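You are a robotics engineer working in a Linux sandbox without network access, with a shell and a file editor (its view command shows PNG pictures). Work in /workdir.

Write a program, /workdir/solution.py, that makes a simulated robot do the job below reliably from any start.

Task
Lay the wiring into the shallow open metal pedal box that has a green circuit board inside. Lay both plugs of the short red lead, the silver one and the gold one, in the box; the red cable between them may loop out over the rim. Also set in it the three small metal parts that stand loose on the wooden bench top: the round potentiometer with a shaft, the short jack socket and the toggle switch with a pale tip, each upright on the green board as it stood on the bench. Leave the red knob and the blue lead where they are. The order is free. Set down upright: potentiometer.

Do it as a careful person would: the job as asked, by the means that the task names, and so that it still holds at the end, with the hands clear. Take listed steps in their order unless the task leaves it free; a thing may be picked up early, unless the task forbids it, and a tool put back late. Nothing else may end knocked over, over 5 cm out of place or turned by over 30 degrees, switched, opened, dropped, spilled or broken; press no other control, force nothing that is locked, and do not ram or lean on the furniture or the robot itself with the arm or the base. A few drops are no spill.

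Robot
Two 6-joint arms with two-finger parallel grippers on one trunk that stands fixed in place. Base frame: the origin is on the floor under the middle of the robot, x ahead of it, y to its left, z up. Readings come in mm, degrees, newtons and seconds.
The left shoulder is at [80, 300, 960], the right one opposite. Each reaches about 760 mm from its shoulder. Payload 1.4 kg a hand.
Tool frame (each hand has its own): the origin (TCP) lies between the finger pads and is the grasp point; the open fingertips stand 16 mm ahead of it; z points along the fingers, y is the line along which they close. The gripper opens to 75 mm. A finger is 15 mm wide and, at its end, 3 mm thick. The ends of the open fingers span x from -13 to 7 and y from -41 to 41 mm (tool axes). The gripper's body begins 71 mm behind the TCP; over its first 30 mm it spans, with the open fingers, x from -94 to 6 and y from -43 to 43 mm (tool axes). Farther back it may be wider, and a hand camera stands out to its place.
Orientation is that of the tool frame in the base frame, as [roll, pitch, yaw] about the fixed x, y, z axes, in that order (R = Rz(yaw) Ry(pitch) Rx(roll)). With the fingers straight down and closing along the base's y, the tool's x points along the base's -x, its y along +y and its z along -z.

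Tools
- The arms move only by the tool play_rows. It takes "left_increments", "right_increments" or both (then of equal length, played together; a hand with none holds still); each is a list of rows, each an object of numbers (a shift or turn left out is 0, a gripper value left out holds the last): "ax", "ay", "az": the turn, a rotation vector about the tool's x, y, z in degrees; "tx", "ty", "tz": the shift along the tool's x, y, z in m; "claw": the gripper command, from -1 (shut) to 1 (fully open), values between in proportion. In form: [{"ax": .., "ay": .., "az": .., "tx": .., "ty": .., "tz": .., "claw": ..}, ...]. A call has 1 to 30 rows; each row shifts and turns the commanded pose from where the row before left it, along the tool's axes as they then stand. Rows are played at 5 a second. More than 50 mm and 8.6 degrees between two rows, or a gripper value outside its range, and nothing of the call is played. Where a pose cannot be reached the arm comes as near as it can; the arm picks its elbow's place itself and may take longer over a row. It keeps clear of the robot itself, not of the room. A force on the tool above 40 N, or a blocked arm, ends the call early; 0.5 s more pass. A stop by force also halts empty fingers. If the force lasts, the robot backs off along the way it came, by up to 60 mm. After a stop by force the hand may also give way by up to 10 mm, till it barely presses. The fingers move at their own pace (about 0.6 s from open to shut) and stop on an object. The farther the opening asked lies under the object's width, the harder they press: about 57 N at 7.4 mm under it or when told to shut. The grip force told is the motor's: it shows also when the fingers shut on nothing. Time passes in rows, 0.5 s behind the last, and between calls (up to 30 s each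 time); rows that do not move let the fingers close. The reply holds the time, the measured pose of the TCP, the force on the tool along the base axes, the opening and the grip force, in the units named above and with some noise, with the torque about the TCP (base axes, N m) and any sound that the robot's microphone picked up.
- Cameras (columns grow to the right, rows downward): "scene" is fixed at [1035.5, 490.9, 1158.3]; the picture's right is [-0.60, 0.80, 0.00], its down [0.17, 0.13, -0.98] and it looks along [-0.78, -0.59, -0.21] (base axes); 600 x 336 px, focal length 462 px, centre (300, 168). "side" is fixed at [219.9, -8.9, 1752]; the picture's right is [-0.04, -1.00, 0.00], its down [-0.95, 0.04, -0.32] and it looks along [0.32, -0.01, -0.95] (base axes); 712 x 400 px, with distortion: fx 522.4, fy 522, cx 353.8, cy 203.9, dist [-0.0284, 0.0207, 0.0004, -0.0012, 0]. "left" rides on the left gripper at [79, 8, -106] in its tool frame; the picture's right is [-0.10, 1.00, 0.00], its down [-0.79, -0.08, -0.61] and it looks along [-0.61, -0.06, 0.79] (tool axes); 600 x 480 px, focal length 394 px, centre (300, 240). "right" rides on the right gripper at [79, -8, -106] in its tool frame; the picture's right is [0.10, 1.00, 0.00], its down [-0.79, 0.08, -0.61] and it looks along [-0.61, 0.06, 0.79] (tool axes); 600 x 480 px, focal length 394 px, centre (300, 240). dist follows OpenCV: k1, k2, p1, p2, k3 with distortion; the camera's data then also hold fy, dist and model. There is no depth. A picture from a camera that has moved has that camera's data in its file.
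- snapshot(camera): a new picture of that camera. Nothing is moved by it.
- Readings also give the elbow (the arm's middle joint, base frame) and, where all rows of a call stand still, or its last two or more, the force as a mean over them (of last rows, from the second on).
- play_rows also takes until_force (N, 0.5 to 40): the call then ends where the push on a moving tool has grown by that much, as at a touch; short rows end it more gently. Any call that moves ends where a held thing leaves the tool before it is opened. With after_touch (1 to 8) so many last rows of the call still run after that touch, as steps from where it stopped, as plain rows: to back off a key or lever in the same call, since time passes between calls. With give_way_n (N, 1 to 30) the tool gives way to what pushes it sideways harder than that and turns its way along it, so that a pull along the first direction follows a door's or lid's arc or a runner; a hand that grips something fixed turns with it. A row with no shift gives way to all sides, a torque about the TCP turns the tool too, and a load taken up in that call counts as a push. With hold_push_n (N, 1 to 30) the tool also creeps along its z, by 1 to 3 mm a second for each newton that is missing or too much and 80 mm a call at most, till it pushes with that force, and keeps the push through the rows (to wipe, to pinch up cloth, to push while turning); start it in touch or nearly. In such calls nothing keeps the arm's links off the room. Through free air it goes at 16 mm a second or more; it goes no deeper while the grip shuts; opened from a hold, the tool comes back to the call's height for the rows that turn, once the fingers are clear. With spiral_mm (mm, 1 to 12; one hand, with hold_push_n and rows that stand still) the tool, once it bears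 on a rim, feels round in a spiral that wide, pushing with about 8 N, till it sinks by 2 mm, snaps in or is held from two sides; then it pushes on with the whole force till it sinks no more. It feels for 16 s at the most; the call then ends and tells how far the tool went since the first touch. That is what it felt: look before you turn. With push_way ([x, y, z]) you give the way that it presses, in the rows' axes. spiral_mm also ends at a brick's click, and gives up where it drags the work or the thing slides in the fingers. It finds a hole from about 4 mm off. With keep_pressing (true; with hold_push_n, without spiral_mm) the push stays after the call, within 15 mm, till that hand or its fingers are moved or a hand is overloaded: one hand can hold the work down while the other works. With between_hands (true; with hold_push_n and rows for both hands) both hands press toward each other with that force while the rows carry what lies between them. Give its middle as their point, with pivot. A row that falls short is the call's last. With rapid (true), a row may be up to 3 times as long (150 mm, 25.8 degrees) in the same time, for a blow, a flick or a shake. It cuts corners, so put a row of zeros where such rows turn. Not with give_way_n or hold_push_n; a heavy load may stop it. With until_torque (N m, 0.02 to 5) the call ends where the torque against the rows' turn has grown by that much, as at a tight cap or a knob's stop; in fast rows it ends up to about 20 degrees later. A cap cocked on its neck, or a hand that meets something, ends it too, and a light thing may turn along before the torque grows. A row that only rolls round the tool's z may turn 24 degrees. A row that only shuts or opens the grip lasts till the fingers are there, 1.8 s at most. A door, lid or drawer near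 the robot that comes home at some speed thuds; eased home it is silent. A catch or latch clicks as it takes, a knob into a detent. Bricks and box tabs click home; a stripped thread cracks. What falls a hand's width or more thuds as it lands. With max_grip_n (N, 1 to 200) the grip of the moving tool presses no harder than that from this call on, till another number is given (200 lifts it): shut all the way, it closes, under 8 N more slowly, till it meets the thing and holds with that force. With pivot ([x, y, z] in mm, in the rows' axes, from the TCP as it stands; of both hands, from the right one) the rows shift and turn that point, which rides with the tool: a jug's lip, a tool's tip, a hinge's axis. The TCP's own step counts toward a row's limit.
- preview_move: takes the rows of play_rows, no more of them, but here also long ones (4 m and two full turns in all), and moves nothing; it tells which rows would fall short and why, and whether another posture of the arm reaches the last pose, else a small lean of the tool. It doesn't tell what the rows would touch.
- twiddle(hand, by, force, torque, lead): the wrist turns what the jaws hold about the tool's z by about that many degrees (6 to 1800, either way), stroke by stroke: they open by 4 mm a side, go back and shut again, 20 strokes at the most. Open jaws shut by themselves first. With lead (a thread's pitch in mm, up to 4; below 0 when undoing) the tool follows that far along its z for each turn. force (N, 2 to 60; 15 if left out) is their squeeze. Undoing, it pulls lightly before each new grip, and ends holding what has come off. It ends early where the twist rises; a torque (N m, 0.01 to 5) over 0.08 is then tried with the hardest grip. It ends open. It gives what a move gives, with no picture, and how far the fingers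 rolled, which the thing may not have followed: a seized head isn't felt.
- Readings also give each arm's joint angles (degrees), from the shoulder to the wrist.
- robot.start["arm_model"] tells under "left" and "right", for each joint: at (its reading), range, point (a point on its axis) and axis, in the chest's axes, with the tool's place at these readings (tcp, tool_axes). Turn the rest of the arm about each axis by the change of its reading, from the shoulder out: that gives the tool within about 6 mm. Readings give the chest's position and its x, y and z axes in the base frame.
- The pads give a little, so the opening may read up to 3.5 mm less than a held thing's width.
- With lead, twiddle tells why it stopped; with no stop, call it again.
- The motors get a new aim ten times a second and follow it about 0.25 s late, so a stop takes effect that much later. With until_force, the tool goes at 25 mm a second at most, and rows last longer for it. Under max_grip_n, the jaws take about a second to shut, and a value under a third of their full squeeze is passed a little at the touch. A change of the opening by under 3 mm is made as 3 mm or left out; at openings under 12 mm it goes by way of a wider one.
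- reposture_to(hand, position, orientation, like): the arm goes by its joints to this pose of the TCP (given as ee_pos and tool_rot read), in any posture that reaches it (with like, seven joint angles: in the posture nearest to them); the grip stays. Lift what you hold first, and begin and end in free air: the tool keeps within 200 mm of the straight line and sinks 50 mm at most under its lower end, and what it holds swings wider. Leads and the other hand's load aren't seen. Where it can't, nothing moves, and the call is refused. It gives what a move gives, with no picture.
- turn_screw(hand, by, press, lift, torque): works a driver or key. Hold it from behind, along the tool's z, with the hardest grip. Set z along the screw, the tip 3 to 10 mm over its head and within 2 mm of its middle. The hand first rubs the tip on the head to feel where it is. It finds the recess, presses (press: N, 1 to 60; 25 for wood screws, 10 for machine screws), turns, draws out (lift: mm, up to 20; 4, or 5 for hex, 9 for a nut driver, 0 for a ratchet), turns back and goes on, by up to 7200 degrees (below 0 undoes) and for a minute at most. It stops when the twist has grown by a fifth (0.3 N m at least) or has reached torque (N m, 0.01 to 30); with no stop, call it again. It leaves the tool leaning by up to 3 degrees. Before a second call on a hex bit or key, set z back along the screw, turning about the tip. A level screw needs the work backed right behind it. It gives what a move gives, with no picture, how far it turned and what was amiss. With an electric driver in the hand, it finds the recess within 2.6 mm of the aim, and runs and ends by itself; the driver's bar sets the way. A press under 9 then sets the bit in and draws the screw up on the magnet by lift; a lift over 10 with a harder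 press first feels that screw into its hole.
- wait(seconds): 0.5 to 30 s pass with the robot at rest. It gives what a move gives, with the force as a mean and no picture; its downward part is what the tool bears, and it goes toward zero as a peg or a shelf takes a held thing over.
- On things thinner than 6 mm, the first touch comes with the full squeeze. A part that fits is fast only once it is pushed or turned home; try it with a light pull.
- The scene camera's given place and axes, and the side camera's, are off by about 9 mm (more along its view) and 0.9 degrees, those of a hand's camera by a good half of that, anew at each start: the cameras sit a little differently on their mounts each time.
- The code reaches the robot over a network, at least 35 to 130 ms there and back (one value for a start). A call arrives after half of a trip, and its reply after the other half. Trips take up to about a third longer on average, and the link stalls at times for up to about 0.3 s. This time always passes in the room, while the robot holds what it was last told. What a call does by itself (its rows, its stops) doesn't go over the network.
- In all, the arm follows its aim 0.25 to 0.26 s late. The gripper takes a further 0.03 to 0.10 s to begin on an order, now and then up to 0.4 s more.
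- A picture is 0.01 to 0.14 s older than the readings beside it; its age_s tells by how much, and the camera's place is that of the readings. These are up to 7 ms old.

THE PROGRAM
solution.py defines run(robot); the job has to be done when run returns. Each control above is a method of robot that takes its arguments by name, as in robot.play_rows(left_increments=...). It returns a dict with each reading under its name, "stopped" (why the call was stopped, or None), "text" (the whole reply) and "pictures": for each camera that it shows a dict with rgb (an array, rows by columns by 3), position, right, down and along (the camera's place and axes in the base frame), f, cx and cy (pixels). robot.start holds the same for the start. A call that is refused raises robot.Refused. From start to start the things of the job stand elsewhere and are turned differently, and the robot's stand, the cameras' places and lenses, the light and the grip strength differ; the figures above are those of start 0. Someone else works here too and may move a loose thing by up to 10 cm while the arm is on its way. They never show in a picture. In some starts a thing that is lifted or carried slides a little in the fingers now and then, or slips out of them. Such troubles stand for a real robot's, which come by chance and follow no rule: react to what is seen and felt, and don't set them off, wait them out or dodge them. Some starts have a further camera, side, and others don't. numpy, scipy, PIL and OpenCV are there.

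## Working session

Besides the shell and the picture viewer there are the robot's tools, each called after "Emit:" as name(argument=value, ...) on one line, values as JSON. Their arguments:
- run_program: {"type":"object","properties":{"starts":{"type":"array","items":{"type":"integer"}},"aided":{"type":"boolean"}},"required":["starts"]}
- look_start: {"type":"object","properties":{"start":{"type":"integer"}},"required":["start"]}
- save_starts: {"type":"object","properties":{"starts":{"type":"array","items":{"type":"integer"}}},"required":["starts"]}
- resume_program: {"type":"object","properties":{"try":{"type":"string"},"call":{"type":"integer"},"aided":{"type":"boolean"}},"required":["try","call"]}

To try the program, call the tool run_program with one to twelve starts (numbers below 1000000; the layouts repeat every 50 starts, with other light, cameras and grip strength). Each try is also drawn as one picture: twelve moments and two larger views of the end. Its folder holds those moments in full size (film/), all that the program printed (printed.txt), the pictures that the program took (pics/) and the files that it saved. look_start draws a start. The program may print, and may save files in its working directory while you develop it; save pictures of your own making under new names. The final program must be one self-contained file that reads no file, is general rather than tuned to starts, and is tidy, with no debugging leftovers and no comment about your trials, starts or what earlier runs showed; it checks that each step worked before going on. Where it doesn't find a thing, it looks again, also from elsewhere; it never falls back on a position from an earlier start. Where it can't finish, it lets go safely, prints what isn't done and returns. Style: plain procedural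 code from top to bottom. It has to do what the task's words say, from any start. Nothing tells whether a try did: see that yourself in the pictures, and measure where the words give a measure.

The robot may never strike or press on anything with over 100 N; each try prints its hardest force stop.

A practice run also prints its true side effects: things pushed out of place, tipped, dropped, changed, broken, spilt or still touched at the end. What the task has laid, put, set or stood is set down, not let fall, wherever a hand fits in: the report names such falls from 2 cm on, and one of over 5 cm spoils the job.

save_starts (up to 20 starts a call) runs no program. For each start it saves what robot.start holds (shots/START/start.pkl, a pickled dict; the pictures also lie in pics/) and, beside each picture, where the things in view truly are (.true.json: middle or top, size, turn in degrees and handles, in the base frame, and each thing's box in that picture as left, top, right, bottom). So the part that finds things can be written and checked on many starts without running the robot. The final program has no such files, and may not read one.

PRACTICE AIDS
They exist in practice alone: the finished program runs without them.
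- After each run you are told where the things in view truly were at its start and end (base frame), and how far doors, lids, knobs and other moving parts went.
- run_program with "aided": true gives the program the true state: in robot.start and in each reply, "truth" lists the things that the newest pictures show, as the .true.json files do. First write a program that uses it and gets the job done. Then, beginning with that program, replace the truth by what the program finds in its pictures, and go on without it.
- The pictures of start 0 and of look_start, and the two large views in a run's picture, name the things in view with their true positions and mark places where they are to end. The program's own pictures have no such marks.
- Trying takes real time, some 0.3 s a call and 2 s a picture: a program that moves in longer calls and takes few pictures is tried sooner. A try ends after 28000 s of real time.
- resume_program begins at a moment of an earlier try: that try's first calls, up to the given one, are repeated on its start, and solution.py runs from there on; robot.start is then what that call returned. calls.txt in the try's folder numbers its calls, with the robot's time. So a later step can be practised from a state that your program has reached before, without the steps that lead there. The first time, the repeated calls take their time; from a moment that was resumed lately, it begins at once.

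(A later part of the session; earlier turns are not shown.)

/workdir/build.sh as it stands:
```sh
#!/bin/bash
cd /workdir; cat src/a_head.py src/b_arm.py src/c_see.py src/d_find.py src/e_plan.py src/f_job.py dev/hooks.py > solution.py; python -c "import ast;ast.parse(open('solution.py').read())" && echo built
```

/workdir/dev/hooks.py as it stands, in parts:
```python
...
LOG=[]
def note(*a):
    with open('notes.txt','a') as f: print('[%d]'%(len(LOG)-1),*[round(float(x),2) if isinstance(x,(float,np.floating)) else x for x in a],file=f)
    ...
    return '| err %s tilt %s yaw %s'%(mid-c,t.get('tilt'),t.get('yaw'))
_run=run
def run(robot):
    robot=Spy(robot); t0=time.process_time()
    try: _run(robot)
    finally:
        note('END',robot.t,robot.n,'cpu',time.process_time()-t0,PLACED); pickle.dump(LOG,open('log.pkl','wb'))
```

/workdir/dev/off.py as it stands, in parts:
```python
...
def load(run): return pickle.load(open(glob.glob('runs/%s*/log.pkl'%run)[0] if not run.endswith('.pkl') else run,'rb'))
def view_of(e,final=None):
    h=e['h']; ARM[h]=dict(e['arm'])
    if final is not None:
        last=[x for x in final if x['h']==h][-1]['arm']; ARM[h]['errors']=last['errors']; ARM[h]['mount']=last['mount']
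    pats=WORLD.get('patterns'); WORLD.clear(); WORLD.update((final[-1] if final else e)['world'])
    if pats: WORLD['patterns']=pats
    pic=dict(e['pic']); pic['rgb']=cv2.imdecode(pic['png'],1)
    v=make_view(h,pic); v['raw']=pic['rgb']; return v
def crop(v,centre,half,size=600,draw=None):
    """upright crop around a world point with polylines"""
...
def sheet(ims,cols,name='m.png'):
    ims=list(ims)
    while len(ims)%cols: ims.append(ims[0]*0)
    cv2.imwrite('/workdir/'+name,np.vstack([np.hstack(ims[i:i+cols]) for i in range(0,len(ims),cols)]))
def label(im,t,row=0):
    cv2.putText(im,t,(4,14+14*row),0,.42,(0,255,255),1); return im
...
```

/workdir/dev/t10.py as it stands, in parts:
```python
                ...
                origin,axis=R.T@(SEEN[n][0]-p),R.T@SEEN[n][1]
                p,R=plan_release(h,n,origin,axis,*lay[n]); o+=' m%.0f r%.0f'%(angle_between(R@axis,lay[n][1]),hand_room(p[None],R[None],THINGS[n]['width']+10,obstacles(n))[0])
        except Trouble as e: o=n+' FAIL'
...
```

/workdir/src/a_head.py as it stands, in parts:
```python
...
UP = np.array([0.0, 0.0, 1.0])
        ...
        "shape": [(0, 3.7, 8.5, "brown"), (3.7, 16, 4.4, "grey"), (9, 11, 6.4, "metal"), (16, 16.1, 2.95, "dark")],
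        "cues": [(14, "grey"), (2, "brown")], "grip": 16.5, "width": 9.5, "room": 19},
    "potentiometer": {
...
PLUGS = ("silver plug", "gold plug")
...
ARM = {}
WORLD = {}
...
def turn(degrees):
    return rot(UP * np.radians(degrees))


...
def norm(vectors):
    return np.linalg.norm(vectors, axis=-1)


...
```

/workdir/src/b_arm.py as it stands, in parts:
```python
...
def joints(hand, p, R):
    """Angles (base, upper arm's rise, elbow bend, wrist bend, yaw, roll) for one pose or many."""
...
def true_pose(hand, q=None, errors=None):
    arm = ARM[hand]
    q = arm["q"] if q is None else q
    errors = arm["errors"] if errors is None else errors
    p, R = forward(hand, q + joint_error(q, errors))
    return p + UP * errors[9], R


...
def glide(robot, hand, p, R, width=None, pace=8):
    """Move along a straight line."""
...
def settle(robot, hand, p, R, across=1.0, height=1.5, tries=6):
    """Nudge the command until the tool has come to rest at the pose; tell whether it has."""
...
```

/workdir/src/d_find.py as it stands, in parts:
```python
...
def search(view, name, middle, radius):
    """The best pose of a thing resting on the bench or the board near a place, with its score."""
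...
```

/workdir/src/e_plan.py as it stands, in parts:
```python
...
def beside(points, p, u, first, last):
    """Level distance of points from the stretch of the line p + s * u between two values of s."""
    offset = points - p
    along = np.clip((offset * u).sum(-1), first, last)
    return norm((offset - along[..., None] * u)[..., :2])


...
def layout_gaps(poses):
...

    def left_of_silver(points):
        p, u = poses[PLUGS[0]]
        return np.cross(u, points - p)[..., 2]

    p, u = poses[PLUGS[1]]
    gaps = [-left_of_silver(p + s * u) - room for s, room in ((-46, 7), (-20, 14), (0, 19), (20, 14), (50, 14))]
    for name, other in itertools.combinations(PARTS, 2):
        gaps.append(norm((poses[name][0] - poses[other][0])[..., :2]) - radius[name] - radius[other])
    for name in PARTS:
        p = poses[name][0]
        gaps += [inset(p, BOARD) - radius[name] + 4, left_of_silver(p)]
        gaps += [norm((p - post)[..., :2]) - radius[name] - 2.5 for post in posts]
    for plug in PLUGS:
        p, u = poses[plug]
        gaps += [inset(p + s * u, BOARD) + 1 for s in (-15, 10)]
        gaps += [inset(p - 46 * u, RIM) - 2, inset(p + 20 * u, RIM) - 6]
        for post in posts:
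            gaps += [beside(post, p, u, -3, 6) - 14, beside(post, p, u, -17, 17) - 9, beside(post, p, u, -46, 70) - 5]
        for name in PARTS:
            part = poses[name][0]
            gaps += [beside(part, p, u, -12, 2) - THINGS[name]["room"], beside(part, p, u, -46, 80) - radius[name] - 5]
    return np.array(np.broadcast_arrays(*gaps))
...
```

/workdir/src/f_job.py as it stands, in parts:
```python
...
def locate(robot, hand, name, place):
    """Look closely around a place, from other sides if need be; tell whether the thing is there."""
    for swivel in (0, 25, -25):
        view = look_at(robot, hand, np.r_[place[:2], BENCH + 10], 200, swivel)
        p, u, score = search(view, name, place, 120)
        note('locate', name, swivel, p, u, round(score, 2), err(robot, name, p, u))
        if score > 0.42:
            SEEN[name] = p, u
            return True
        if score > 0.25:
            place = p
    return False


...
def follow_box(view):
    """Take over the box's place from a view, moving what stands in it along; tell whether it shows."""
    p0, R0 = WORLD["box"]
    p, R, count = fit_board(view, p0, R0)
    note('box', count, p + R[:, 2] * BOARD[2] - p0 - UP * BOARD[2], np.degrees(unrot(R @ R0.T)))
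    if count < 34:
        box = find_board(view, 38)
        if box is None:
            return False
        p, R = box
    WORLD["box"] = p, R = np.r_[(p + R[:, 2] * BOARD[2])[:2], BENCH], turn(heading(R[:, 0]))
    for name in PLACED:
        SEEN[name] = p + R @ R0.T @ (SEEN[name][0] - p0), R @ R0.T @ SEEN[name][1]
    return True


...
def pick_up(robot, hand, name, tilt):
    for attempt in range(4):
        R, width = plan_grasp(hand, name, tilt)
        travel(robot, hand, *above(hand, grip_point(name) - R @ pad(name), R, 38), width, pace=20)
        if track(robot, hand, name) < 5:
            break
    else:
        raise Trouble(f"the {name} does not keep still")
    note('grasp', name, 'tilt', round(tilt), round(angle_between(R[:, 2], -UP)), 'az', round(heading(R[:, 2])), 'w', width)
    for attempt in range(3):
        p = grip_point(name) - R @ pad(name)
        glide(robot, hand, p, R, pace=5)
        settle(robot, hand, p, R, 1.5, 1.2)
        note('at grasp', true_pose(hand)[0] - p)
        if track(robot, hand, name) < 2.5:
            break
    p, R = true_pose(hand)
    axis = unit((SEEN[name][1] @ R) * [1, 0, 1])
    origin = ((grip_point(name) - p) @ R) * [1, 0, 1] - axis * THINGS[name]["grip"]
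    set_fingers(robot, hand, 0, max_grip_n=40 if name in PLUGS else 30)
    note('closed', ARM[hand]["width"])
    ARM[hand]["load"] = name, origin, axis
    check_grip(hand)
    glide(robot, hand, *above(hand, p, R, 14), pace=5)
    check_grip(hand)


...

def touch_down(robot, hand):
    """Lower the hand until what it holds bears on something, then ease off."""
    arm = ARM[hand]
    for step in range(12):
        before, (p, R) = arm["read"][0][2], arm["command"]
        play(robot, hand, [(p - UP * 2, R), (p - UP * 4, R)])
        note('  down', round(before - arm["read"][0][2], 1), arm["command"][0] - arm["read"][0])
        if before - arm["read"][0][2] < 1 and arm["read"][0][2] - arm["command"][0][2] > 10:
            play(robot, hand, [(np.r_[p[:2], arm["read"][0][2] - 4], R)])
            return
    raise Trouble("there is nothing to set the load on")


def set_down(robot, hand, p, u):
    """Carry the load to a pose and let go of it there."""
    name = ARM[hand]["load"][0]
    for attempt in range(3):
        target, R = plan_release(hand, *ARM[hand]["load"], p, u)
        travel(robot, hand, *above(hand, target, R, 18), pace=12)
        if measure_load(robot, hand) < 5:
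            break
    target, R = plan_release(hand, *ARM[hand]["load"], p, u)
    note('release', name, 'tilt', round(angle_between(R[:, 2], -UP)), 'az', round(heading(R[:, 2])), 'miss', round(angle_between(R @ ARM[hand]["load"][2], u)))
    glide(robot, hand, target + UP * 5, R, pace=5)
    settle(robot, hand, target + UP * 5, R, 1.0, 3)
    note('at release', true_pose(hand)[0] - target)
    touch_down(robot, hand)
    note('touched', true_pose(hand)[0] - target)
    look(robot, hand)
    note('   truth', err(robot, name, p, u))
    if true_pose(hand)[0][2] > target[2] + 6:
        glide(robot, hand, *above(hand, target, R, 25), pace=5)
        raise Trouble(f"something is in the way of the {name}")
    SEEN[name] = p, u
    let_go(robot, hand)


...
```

```bash
cd /workdir && cat > dev/show.py <<'E'
# show.py run cols size idx...   (crops around the fingertips for low views, around the box for inspections)
exec(open('/workdir/dev/off.py').read())
L=load(sys.argv[1]); cols=int(sys.argv[2]); size=int(sys.argv[3]); ims=[]
for a in sys.argv[4:]:
    half=None
    if ':' in a: a,half=a.split(':'); half=int(half)
    e=L[int(a)]; v=view_of(e); p,R=true_pose(e['h'],v['q'])
    if half==0: im=cv2.resize(v['raw'][::-1,::-1,::-1],(size,size))
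    elif 'inspect_box' in e['tag'] or 'calibrate' in e['tag']: im=crop(v,WORLD['box'][0]+UP*30,half or 150,size)
    elif 'look_at' in e['tag']: im=crop(v,v['eye']+v['R']@R.T.dot(R)@np.linalg.inv(v['axes'])@[-0.34,0,0.94]*200,half or 200,size)
    else: im=crop(v,p+R@[0,0,8]-UP*12,half or 130,size)
    ims.append(label(im,'%s %s t%.0f'%(a,e['tag'][1] if e['tag'][1]!='look_at' else e['tag'][2],e['t'])))
sheet(ims,cols)
E
python dev/show.py 013 4 400 15 16 17 23 29 31 32 38 39 40 52 53 54 55 56 57; grep -A6 'at release' runs/013_start0/notes.txt
```

```text
[16] at release [-0.8 -0.   3.1]
[16]   down 3.1 [-0.2 -0.3 -5.2]
[16]   down -0.2 [-3.2  1.8 -9.4]
[16]   down 0.5 [ -4.4   2.6 -12.9]
[16] touched [ 0.9 -1.8 -0.1]
[17]    truth | err [-2.2  3.5 -0.5] tilt 0 yaw 118.0
[18] box 63 [-1.1 -0.5  0.2] [ 0.   0.1 -0.1]
--
[22] at release [0.6 0.5 8.6]
[22]   down -0.4 [ 1.5 -0.7  1.8]
[22]   down 1.3 [ 0.5  0.  -0.9]
[22]   down 1.9 [-0.3  0.1 -3. ]
[22]   down 3.3 [ 0.   0.3 -3.7]
[22]   down 2.7 [-0.7  1.  -5. ]
[22]   down -0.1 [-2.5  1.3 -9.1]
--
[30] at release [0.4 0.2 2.4]
[30]   down 0.9 [-2.4 -0.2  3.7]
[30]   down -0.1 [-3.8  0.2 -0.4]
[30]   down -0.1 [-5.8  1.6 -4.5]
[30]   down 0.3 [-6.   1.8 -8.2]
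[30]   down 0.4 [ -6.6   2.3 -11.8]
[30] touched [ 2.6 -2.2  1. ]
--
[38] at release [-0.3 -0.9  4.6]
[38]   down 0.0 [ 0.4  1.4 -6.2]
[38]   down 4.4 [ 0.2  1.5 -5.8]
[38]   down 0.4 [-0.8  0.  -9.4]
[38]   down 0.1 [ -1.6   0.2 -13.3]
[38] touched [ 1.4  0.6 -0.1]
[39]    truth | err [ 1.4 -1.3 -1. ] tilt 90 yaw -87.0
--
[52] at release [-0.7 -0.4  5.9]
[52]   down 0.1 [ 1.5  0.9 -5.1]
[52]   down 5.1 [ 0.5  0.5 -4. ]
[52]   down 0.5 [-0.2  0.1 -7.5]
[52]   down 0.5 [ -1.4  -0.3 -11. ]
[52] touched [1.5 0.1 0.5]
[53]    truth | err [ 1.4 -1.6 -2. ] tilt 90 yaw -89.0
```

View /workdir/m.png

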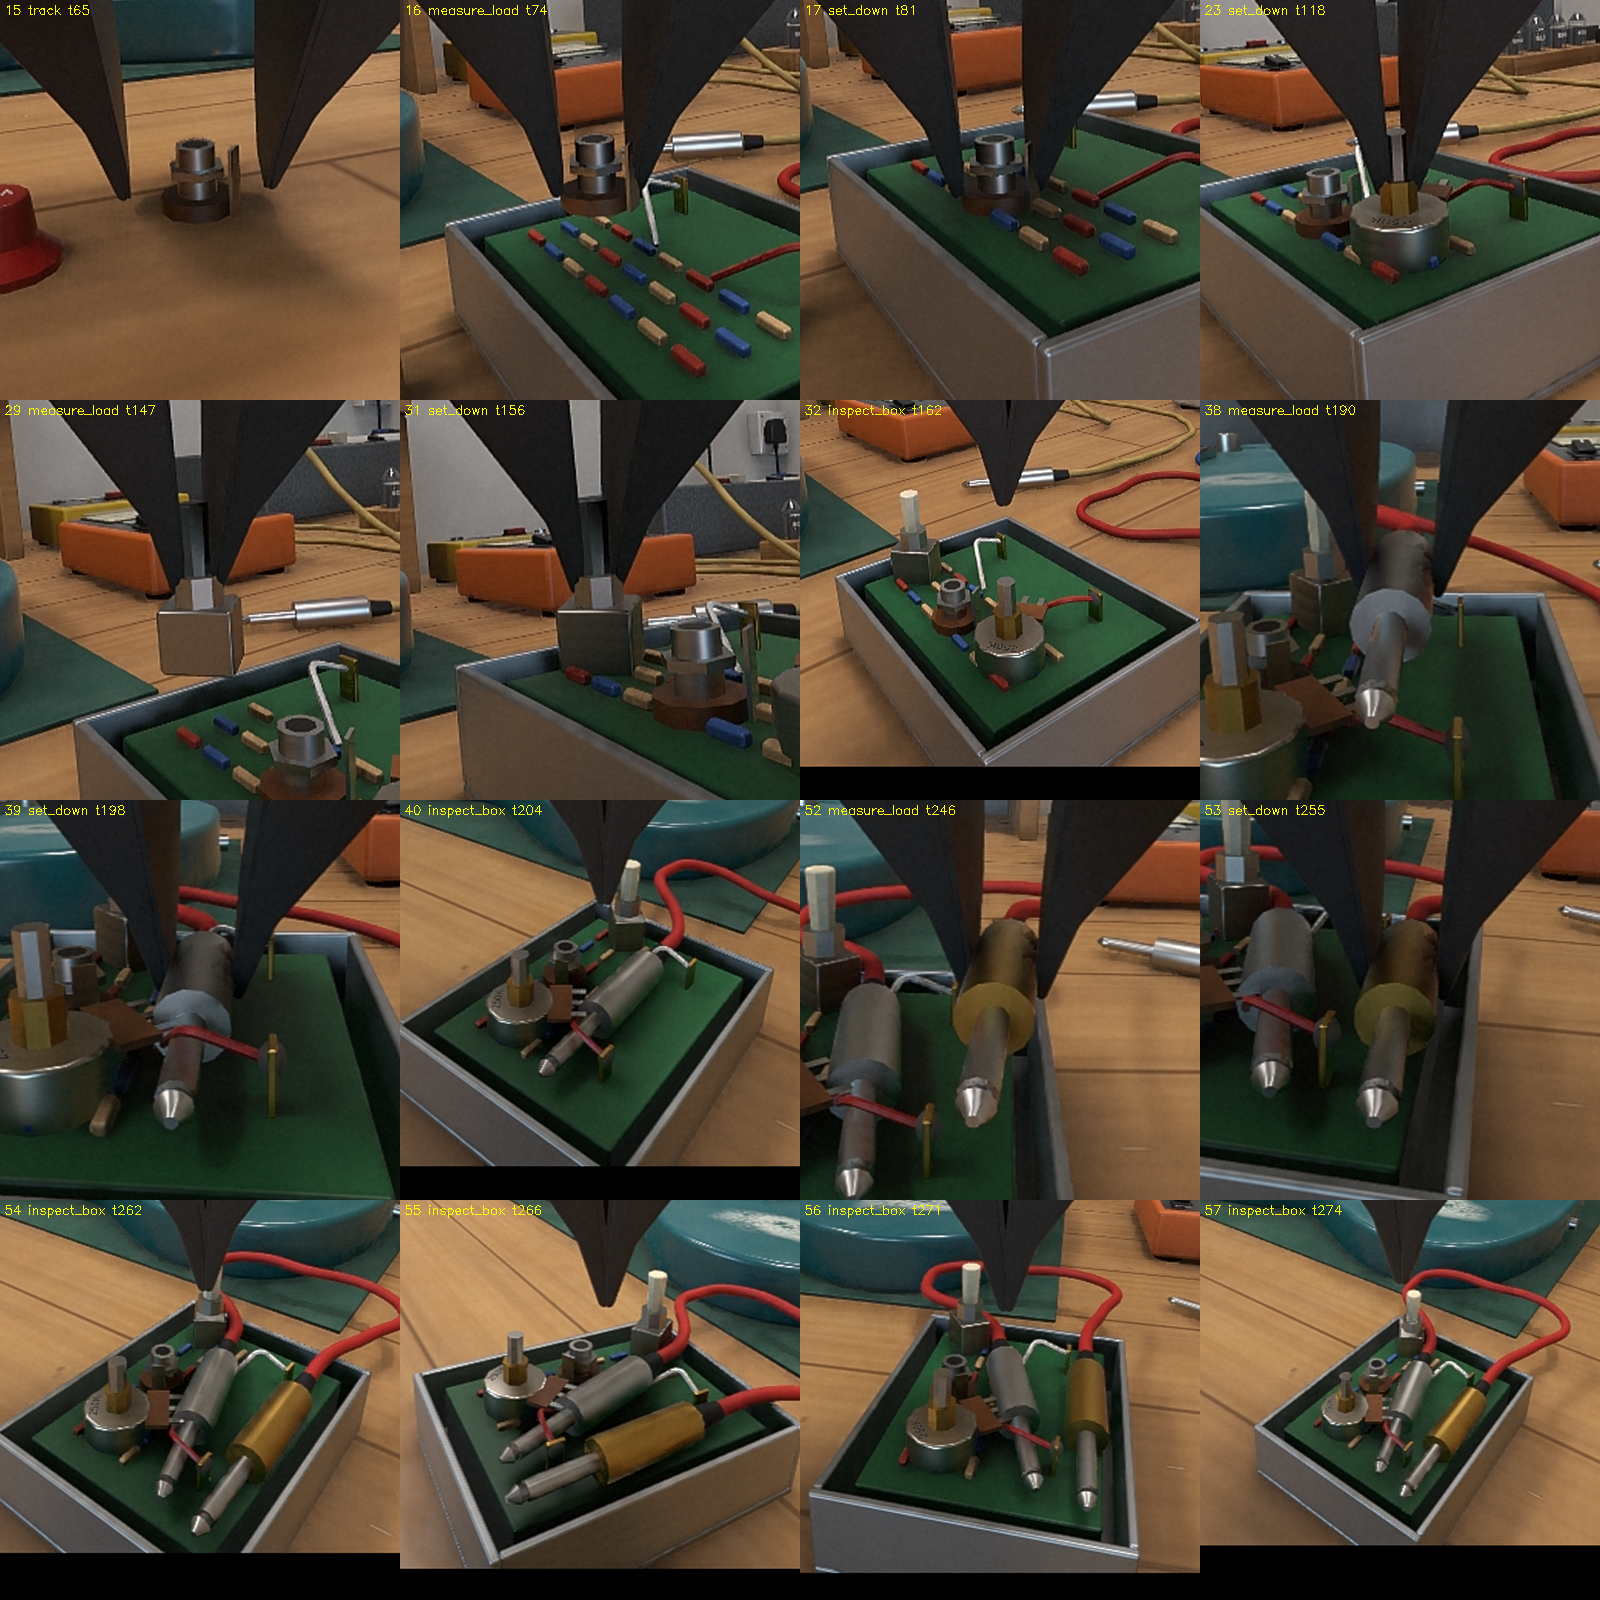

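```bash
cd /workdir && python - <<'E'
s=open('src/a_head.py').read()
s=s.replace('"grip": 16.5, "width": 9.5','"grip": 18.5, "width": 9.5')
open('src/a_head.py','w').write(s)
s=open('src/e_plan.py').read()
s=s.replace('''        gaps += [norm((p - post)[..., :2]) - radius[name] - 2.5 for post in posts]
''','''        gaps += [norm((p - post)[..., :2]) - radius[name] - 2.5 for post in posts]
        gaps.append(beside(p, silver + 28 * way, way @ turn(-42), 0, 70) - radius[name] - 8)
''')
s=s.replace('''    def left_of_silver(points):
        p, u = poses[PLUGS[0]]
        return np.cross(u, points - p)[..., 2]

    p, u = poses[PLUGS[1]]
''','''    def left_of_silver(points):
        return np.cross(way, points - silver)[..., 2]

    (silver, way), (p, u) = (poses[plug] for plug in PLUGS)
''')
open('src/e_plan.py','w').write(s)
s=open('src/f_job.py').read()
old=s[s.index('def touch_down('):s.index('def set_down(')]
new='''def touch_down(robot, hand, p):
    """Lower the hand onto a position, or until what it holds bears on something."""
    arm = ARM[hand]
    for step in range(15):
        miss, (now, R) = p - true_pose(hand)[0], arm["command"]
        note('  down', -miss, now - arm["read"][0])
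        if miss[2] > -1.5:
            return
        before = arm["read"][0][2]
        move = np.clip(miss * [0.5, 0.5, 0.8], [-2, -2, -4], 2)
        play(robot, hand, [(now + move / 2, R), (now + move, R)])
        if before - arm["read"][0][2] < 0.7 and arm["read"][0][2] - arm["command"][0][2] > 10:
            play(robot, hand, [(arm["read"][0] - UP * 4, R)])
            return


'''
s=s.replace(old,new)
s=s.replace('''    glide(robot, hand, target + UP * 5, R, pace=5)
    settle(robot, hand, target + UP * 5, R, 1.0, 3)
    note('at release', true_pose(hand)[0] - target)
    touch_down(robot, hand)
''','''    glide(robot, hand, target + UP * 10, R, pace=5)
    note('at 10', true_pose(hand)[0] - target)
    settle(robot, hand, target + UP * 10, R, 1.2, 5)
    note('settled', true_pose(hand)[0] - target)
    glide(robot, hand, target + UP * 3, R, pace=3)
    touch_down(robot, hand, target)
''')
s=s.replace("            touch_down(robot, hand)\n","            touch_down(robot, hand, true_pose(hand)[0] - UP * 60)\n")
s=s.replace('''        settle(robot, hand, p, R, 1.5, 1.2)
''','''        note('glided', true_pose(hand)[0] - p)
        settle(robot, hand, p, R, 1.5, 1.2)
''')
s=s.replace("search(view, name, place, 120)","search(view, name, place, 160)")
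s=s.replace("    if count < 34:","    if count < 24:")
open('src/f_job.py','w').write(s)
s=open('dev/hooks.py').read()
s=s.replace("_run=run\n","""PLAYS=[]
_play=play
def play(robot,hand,poses,width=None,**o):
    q0=ARM[hand]['q']; c0=joints(hand,*ARM[hand]['command'])
    try: _play(robot,hand,poses,width,**o)
    finally: PLAYS.append(dict(h=hand,n=robot.n,q0=q0,c0=c0,cmd=np.array([joints(hand,*x) for x in poses]),q1=ARM[hand]['q'],width=ARM[hand]['width'],load=ARM[hand]['load'],who=[sys._getframe(i).f_code.co_name for i in (1,2,3)]))
_run=run
""").replace("pickle.dump(LOG,open('log.pkl','wb'))","pickle.dump(LOG,open('log.pkl','wb')); pickle.dump(PLAYS,open('plays.pkl','wb'))")
open('dev/hooks.py','w').write(s)
E
./build.sh; sed -i 's/plan_release(h,n,origin,axis,\*lay\[n\])/plan_release(h,n,origin,axis,*lay[n])/' dev/t10.py; python dev/t10.py | cut -c1-230
```

```text
built
0 1.0s gap 5.8 hd -3 jac t38 g38 sw0 w22 r31 m0 r9 | pot t44 g44 sw-0 w22 r52 m0 r12 | tog t36 g36 sw0 w22 r9 m0 r13 | sil t36 g36 sw-12 w22 r23 m1 r3 | gol t42 g42 sw-8 w22 r125 m8 r2
1 0.9s gap 6.7 hd 1 jac t40 g40 sw-0 w22 r36 m0 r6 | pot t36 g36 sw0 w22 r17 m0 r9 | tog t36 g36 sw0 w22 r65 m0 r9 | sil t40 g40 sw-20 w22 r24 m3 r3 | gol t34 g34 sw-12 w22 r135 m2 r2
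2 0.9s gap 7.2 hd 6 jac t40 g38 sw-16 w22 r9 m2 r7 | pot t42 g42 sw-0 w22 r12 m2 r9 | tog t46 g46 sw-0 w22 r105 m0 r7 | sil t32 g32 sw-16 w22 r25 m2 r3 | gol t36 g36 sw-8 w22 r72 m2 r3
3 0.9s gap 5.9 hd 23 jac t36 g36 sw0 w22 r18 m0 r11 | pot t36 g36 sw0 w22 r40 m0 r9 | tog t36 g36 sw0 w22 r150 m0 r10 | sil t41 g42 sw-16 w22 r24 m2 r5 | gol t30 g30 sw-8 w22 r104 m4 r2
4 0.8s gap 6.6 hd 6 jac t44 g44 sw-0 w22 r69 m0 r7 | pot t42 g42 sw0 w22 r148 m0 r9 | tog t38 g38 sw16 w22 r8 m0 r10 | sil t38 g38 sw-12 w22 r23 m1 r3 | gol t34 g34 sw-8 w22 r87 m0 r2
5 0.8s gap 4.5 hd -4 jac t42 g42 sw-4 w22 r12 m0 r8 | pot t48 g46 sw0 w22 r10 m2 r9 | tog t48 g48 sw0 w22 r93 m0 r11 | sil t42 g42 sw-12 w22 r22 m2 r2 | gol t45 g44 sw-8 w22 r101 m8 r2
6 0.9s gap 6.8 hd 2 jac t36 g36 sw0 w22 r52 m0 r7 | pot t36 g36 sw0 w22 r32 m0 r9 | tog t34 g38 sw-0 w22 r113 m0 r9 | sil t37 g38 sw-12 w22 r23 m4 r3 | gol t34 g34 sw-8 w22 r116 m4 r3
8 0.9s gap 6.5 hd 35 jac t34 g34 sw-0 w22 r135 m0 r7 | pot t36 g36 sw0 w22 r31 m0 r14 | tog t38 g40 sw0 w22 r38 m0 r10 | sil t42 g42 sw-20 w22 r24 m2 r4 | gol t42 g42 sw-12 w22 r106 m0 r2
9 0.8s gap 6.8 hd 8 jac t44 g44 sw0 w22 r67 m2 r7 | pot t44 g44 sw0 w22 r14 m0 r9 | tog t42 g42 sw-0 w22 r53 m0 r9 | sil t36 g36 sw-8 w22 r24 m1 r4 | gol t38 g38 sw-0 w22 r92 m0 r2
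10 0.9s gap 5.1 hd 2 jac t42 g42 sw0 w22 r38 m0 r3 | pot t44 g44 sw0 w22 r31 m0 r9 | tog t38 g40 sw0 w22 r100 m0 r9 | sil t45 g44 sw-12 w22 r22 m4 r3 | gol t37 g38 sw-8 w22 r129 m1 r1
11 0.9s gap 7.4 hd 9 jac t46 g46 sw0 w22 r13 m0 r3 | pot t46 g46 sw0 w22 r19 m0 r9 | tog t50 g50 sw-0 w22 r105 m0 r15 | sil t36 g36 sw-8 w22 r24 m1 r8 | gol t38 g38 sw-0 w22 r116 m5 r3
12 0.9s gap 5.8 hd 7 jac t36 g36 sw0 w22 r59 m0 r10 | pot t36 g36 sw0 w22 r42 m0 r11 | tog t36 g36 sw0 w22 r67 m0 r13 | sil t40 g40 sw-16 w22 r24 m2 r4 | gol t35 g36 sw-8 w22 r89 m7 r2
13 1.0s gap 6.4 hd 15 jac t40 g40 sw-0 w22 r33 m0 r6 | pot t36 g36 sw0 w22 r66 m0 r8 | tog t36 g36 sw-0 w22 r104 m0 r9 | sil t36 g36 sw-16 w22 r25 m0 r6 | gol t38 g38 sw-8 w22 r88 m7 r2
14 0.9s gap 5.3 hd 23 jac t36 g36 sw-0 w22 r87 m0 r9 | pot t36 g36 sw0 w22 r18 m0 r9 | tog t34 g34 sw-0 w22 r25 m0 r9 | sil t37 g38 sw-16 w22 r24 m3 r3 | gol t37 g38 sw-8 w22 r135 m0 r2
15 0.9s gap 5.6 hd 24 jac t36 g36 sw-0 w22 r24 m0 r9 | pot t38 g38 sw0 w22 r19 m0 r9 | tog t36 g36 sw-0 w22 r29 m0 r10 | sil t31 g32 sw-16 w22 r25 m7 r3 | gol t35 g36 sw-8 w22 r94 m1 r2
16 0.9s gap 6.4 hd 2 jac t40 g40 sw-0 w22 r87 m0 r10 | pot t44 g44 sw-0 w22 r32 m0 r13 | tog t42 g42 sw-0 w22 r84 m0 r8 | sil t37 g38 sw-16 w22 r24 m2 r3 | gol t32 g32 sw-8 w22 r86 m2 r2
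17 0.9s gap 4.5 hd 4 jac t34 g34 sw0 w22 r45 m0 r6 | pot t36 g36 sw0 w22 r67 m0 r13 | tog t34 g36 sw0 w22 r76 m0 r9 | sil t42 g42 sw-16 w22 r24 m1 r2 | gol t42 g42 sw-8 w22 r109 m9 r2
18 1.0s gap 7.7 hd 18 jac t34 g34 sw0 w22 r16 m0 r8 | pot t36 g36 sw-0 w22 r17 m0 r15 | tog t38 g38 sw-0 w22 r132 m0 r9 | sil t36 g36 sw-20 w22 r23 m1 r3 | gol t40 g40 sw-12 w22 r114 m2 r2
20 0.9s gap 4.9 hd 28 jac t36 g38 sw0 w22 r103 m0 r12 | pot t36 g36 sw0 w22 r26 m0 r12 | tog t36 g40 sw0 w22 r51 m0 r9 | sil t41 g42 sw-20 w22 r24 m2 r0 | gol t39 g40 sw-12 w22 r83 m3 r3
21 0.9s gap 4.4 hd -20 jac t36 g36 sw-0 w22 r31 m0 r14 | pot t40 g40 sw0 w22 r42 m0 r11 | tog t36 g36 sw0 w22 r73 m0 r10 | sil t42 g42 sw-16 w22 r24 m4 r3 | gol t47 g46 sw-8 w22 r109 m4 r2
22 0.9s gap 4.5 hd 1 jac t36 g34 sw0 w22 r96 m0 r9 | pot t36 g36 sw-0 w22 r13 m0 r10 | tog t36 g36 sw0 w22 r123 m0 r11 | sil t40 g41 sw-12 w22 r10 m6 r2 | gol t44 g44 sw-16 w22 r50 m10 r2
23 0.9s gap 5.9 hd 6 jac t36 g36 sw-0 w22 r10 m0 r9 | pot t36 g36 sw-0 w22 r86 m0 r11 | tog t36 g34 sw8 w22 r9 m0 r14 | sil t40 g40 sw-16 w22 r24 m2 r4 | gol t42 g42 sw-8 w22 r122 m6 r2
24 0.9s gap 6.2 hd -23 jac t38 g38 sw0 w22 r54 m0 r9 | pot t36 g36 sw-0 w22 r22 m0 r9 | tog t36 g36 sw0 w22 r10 m0 r11 | sil t42 g42 sw-16 w22 r15 m1 r5 | gol t35 g36 sw-8 w22 r68 m1 r3
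25 0.9s gap 6.2 hd 11 jac t48 g48 sw0 w22 r52 m4 r2 | pot t50 g50 sw-0 w22 r10 m2 r9 | tog t52 g52 sw-0 w22 r173 m0 r11 | sil t41 g42 sw-8 w22 r23 m4 r3 | gol t35 g36 sw0 w22 r92 m5 r2
26 0.8s gap 6.8 hd 7 jac t40 g40 sw0 w22 r84 m0 r6 | pot t36 g36 sw0 w22 r96 m0 r9 | tog t36 g44 sw0 w22 r12 m0 r9 | sil t36 g36 sw-8 w22 r24 m1 r3 | gol t34 g34 sw0 w22 r132 m5 r2
27 0.8s gap 6.9 hd -16 jac t36 g36 sw-0 w22 r25 m0 r9 | pot t36 g36 sw0 w22 r59 m0 r9 | tog t36 g36 sw0 w22 r27 m0 r10 | sil t37 g38 sw-20 w22 r23 m2 r7 | gol t35 g36 sw-12 w22 r83 m4 r3
29 0.8s gap 5.2 hd 1 jac t36 g36 sw-0 w22 r43 m0 r9 | pot t36 g36 sw-0 w22 r43 m0 r9 | tog t34 g34 sw0 w22 r116 m0 r9 | sil t37 g38 sw-20 w22 r23 m2 r7 | gol t34 g34 sw-12 w22 r82 m1 r4
```

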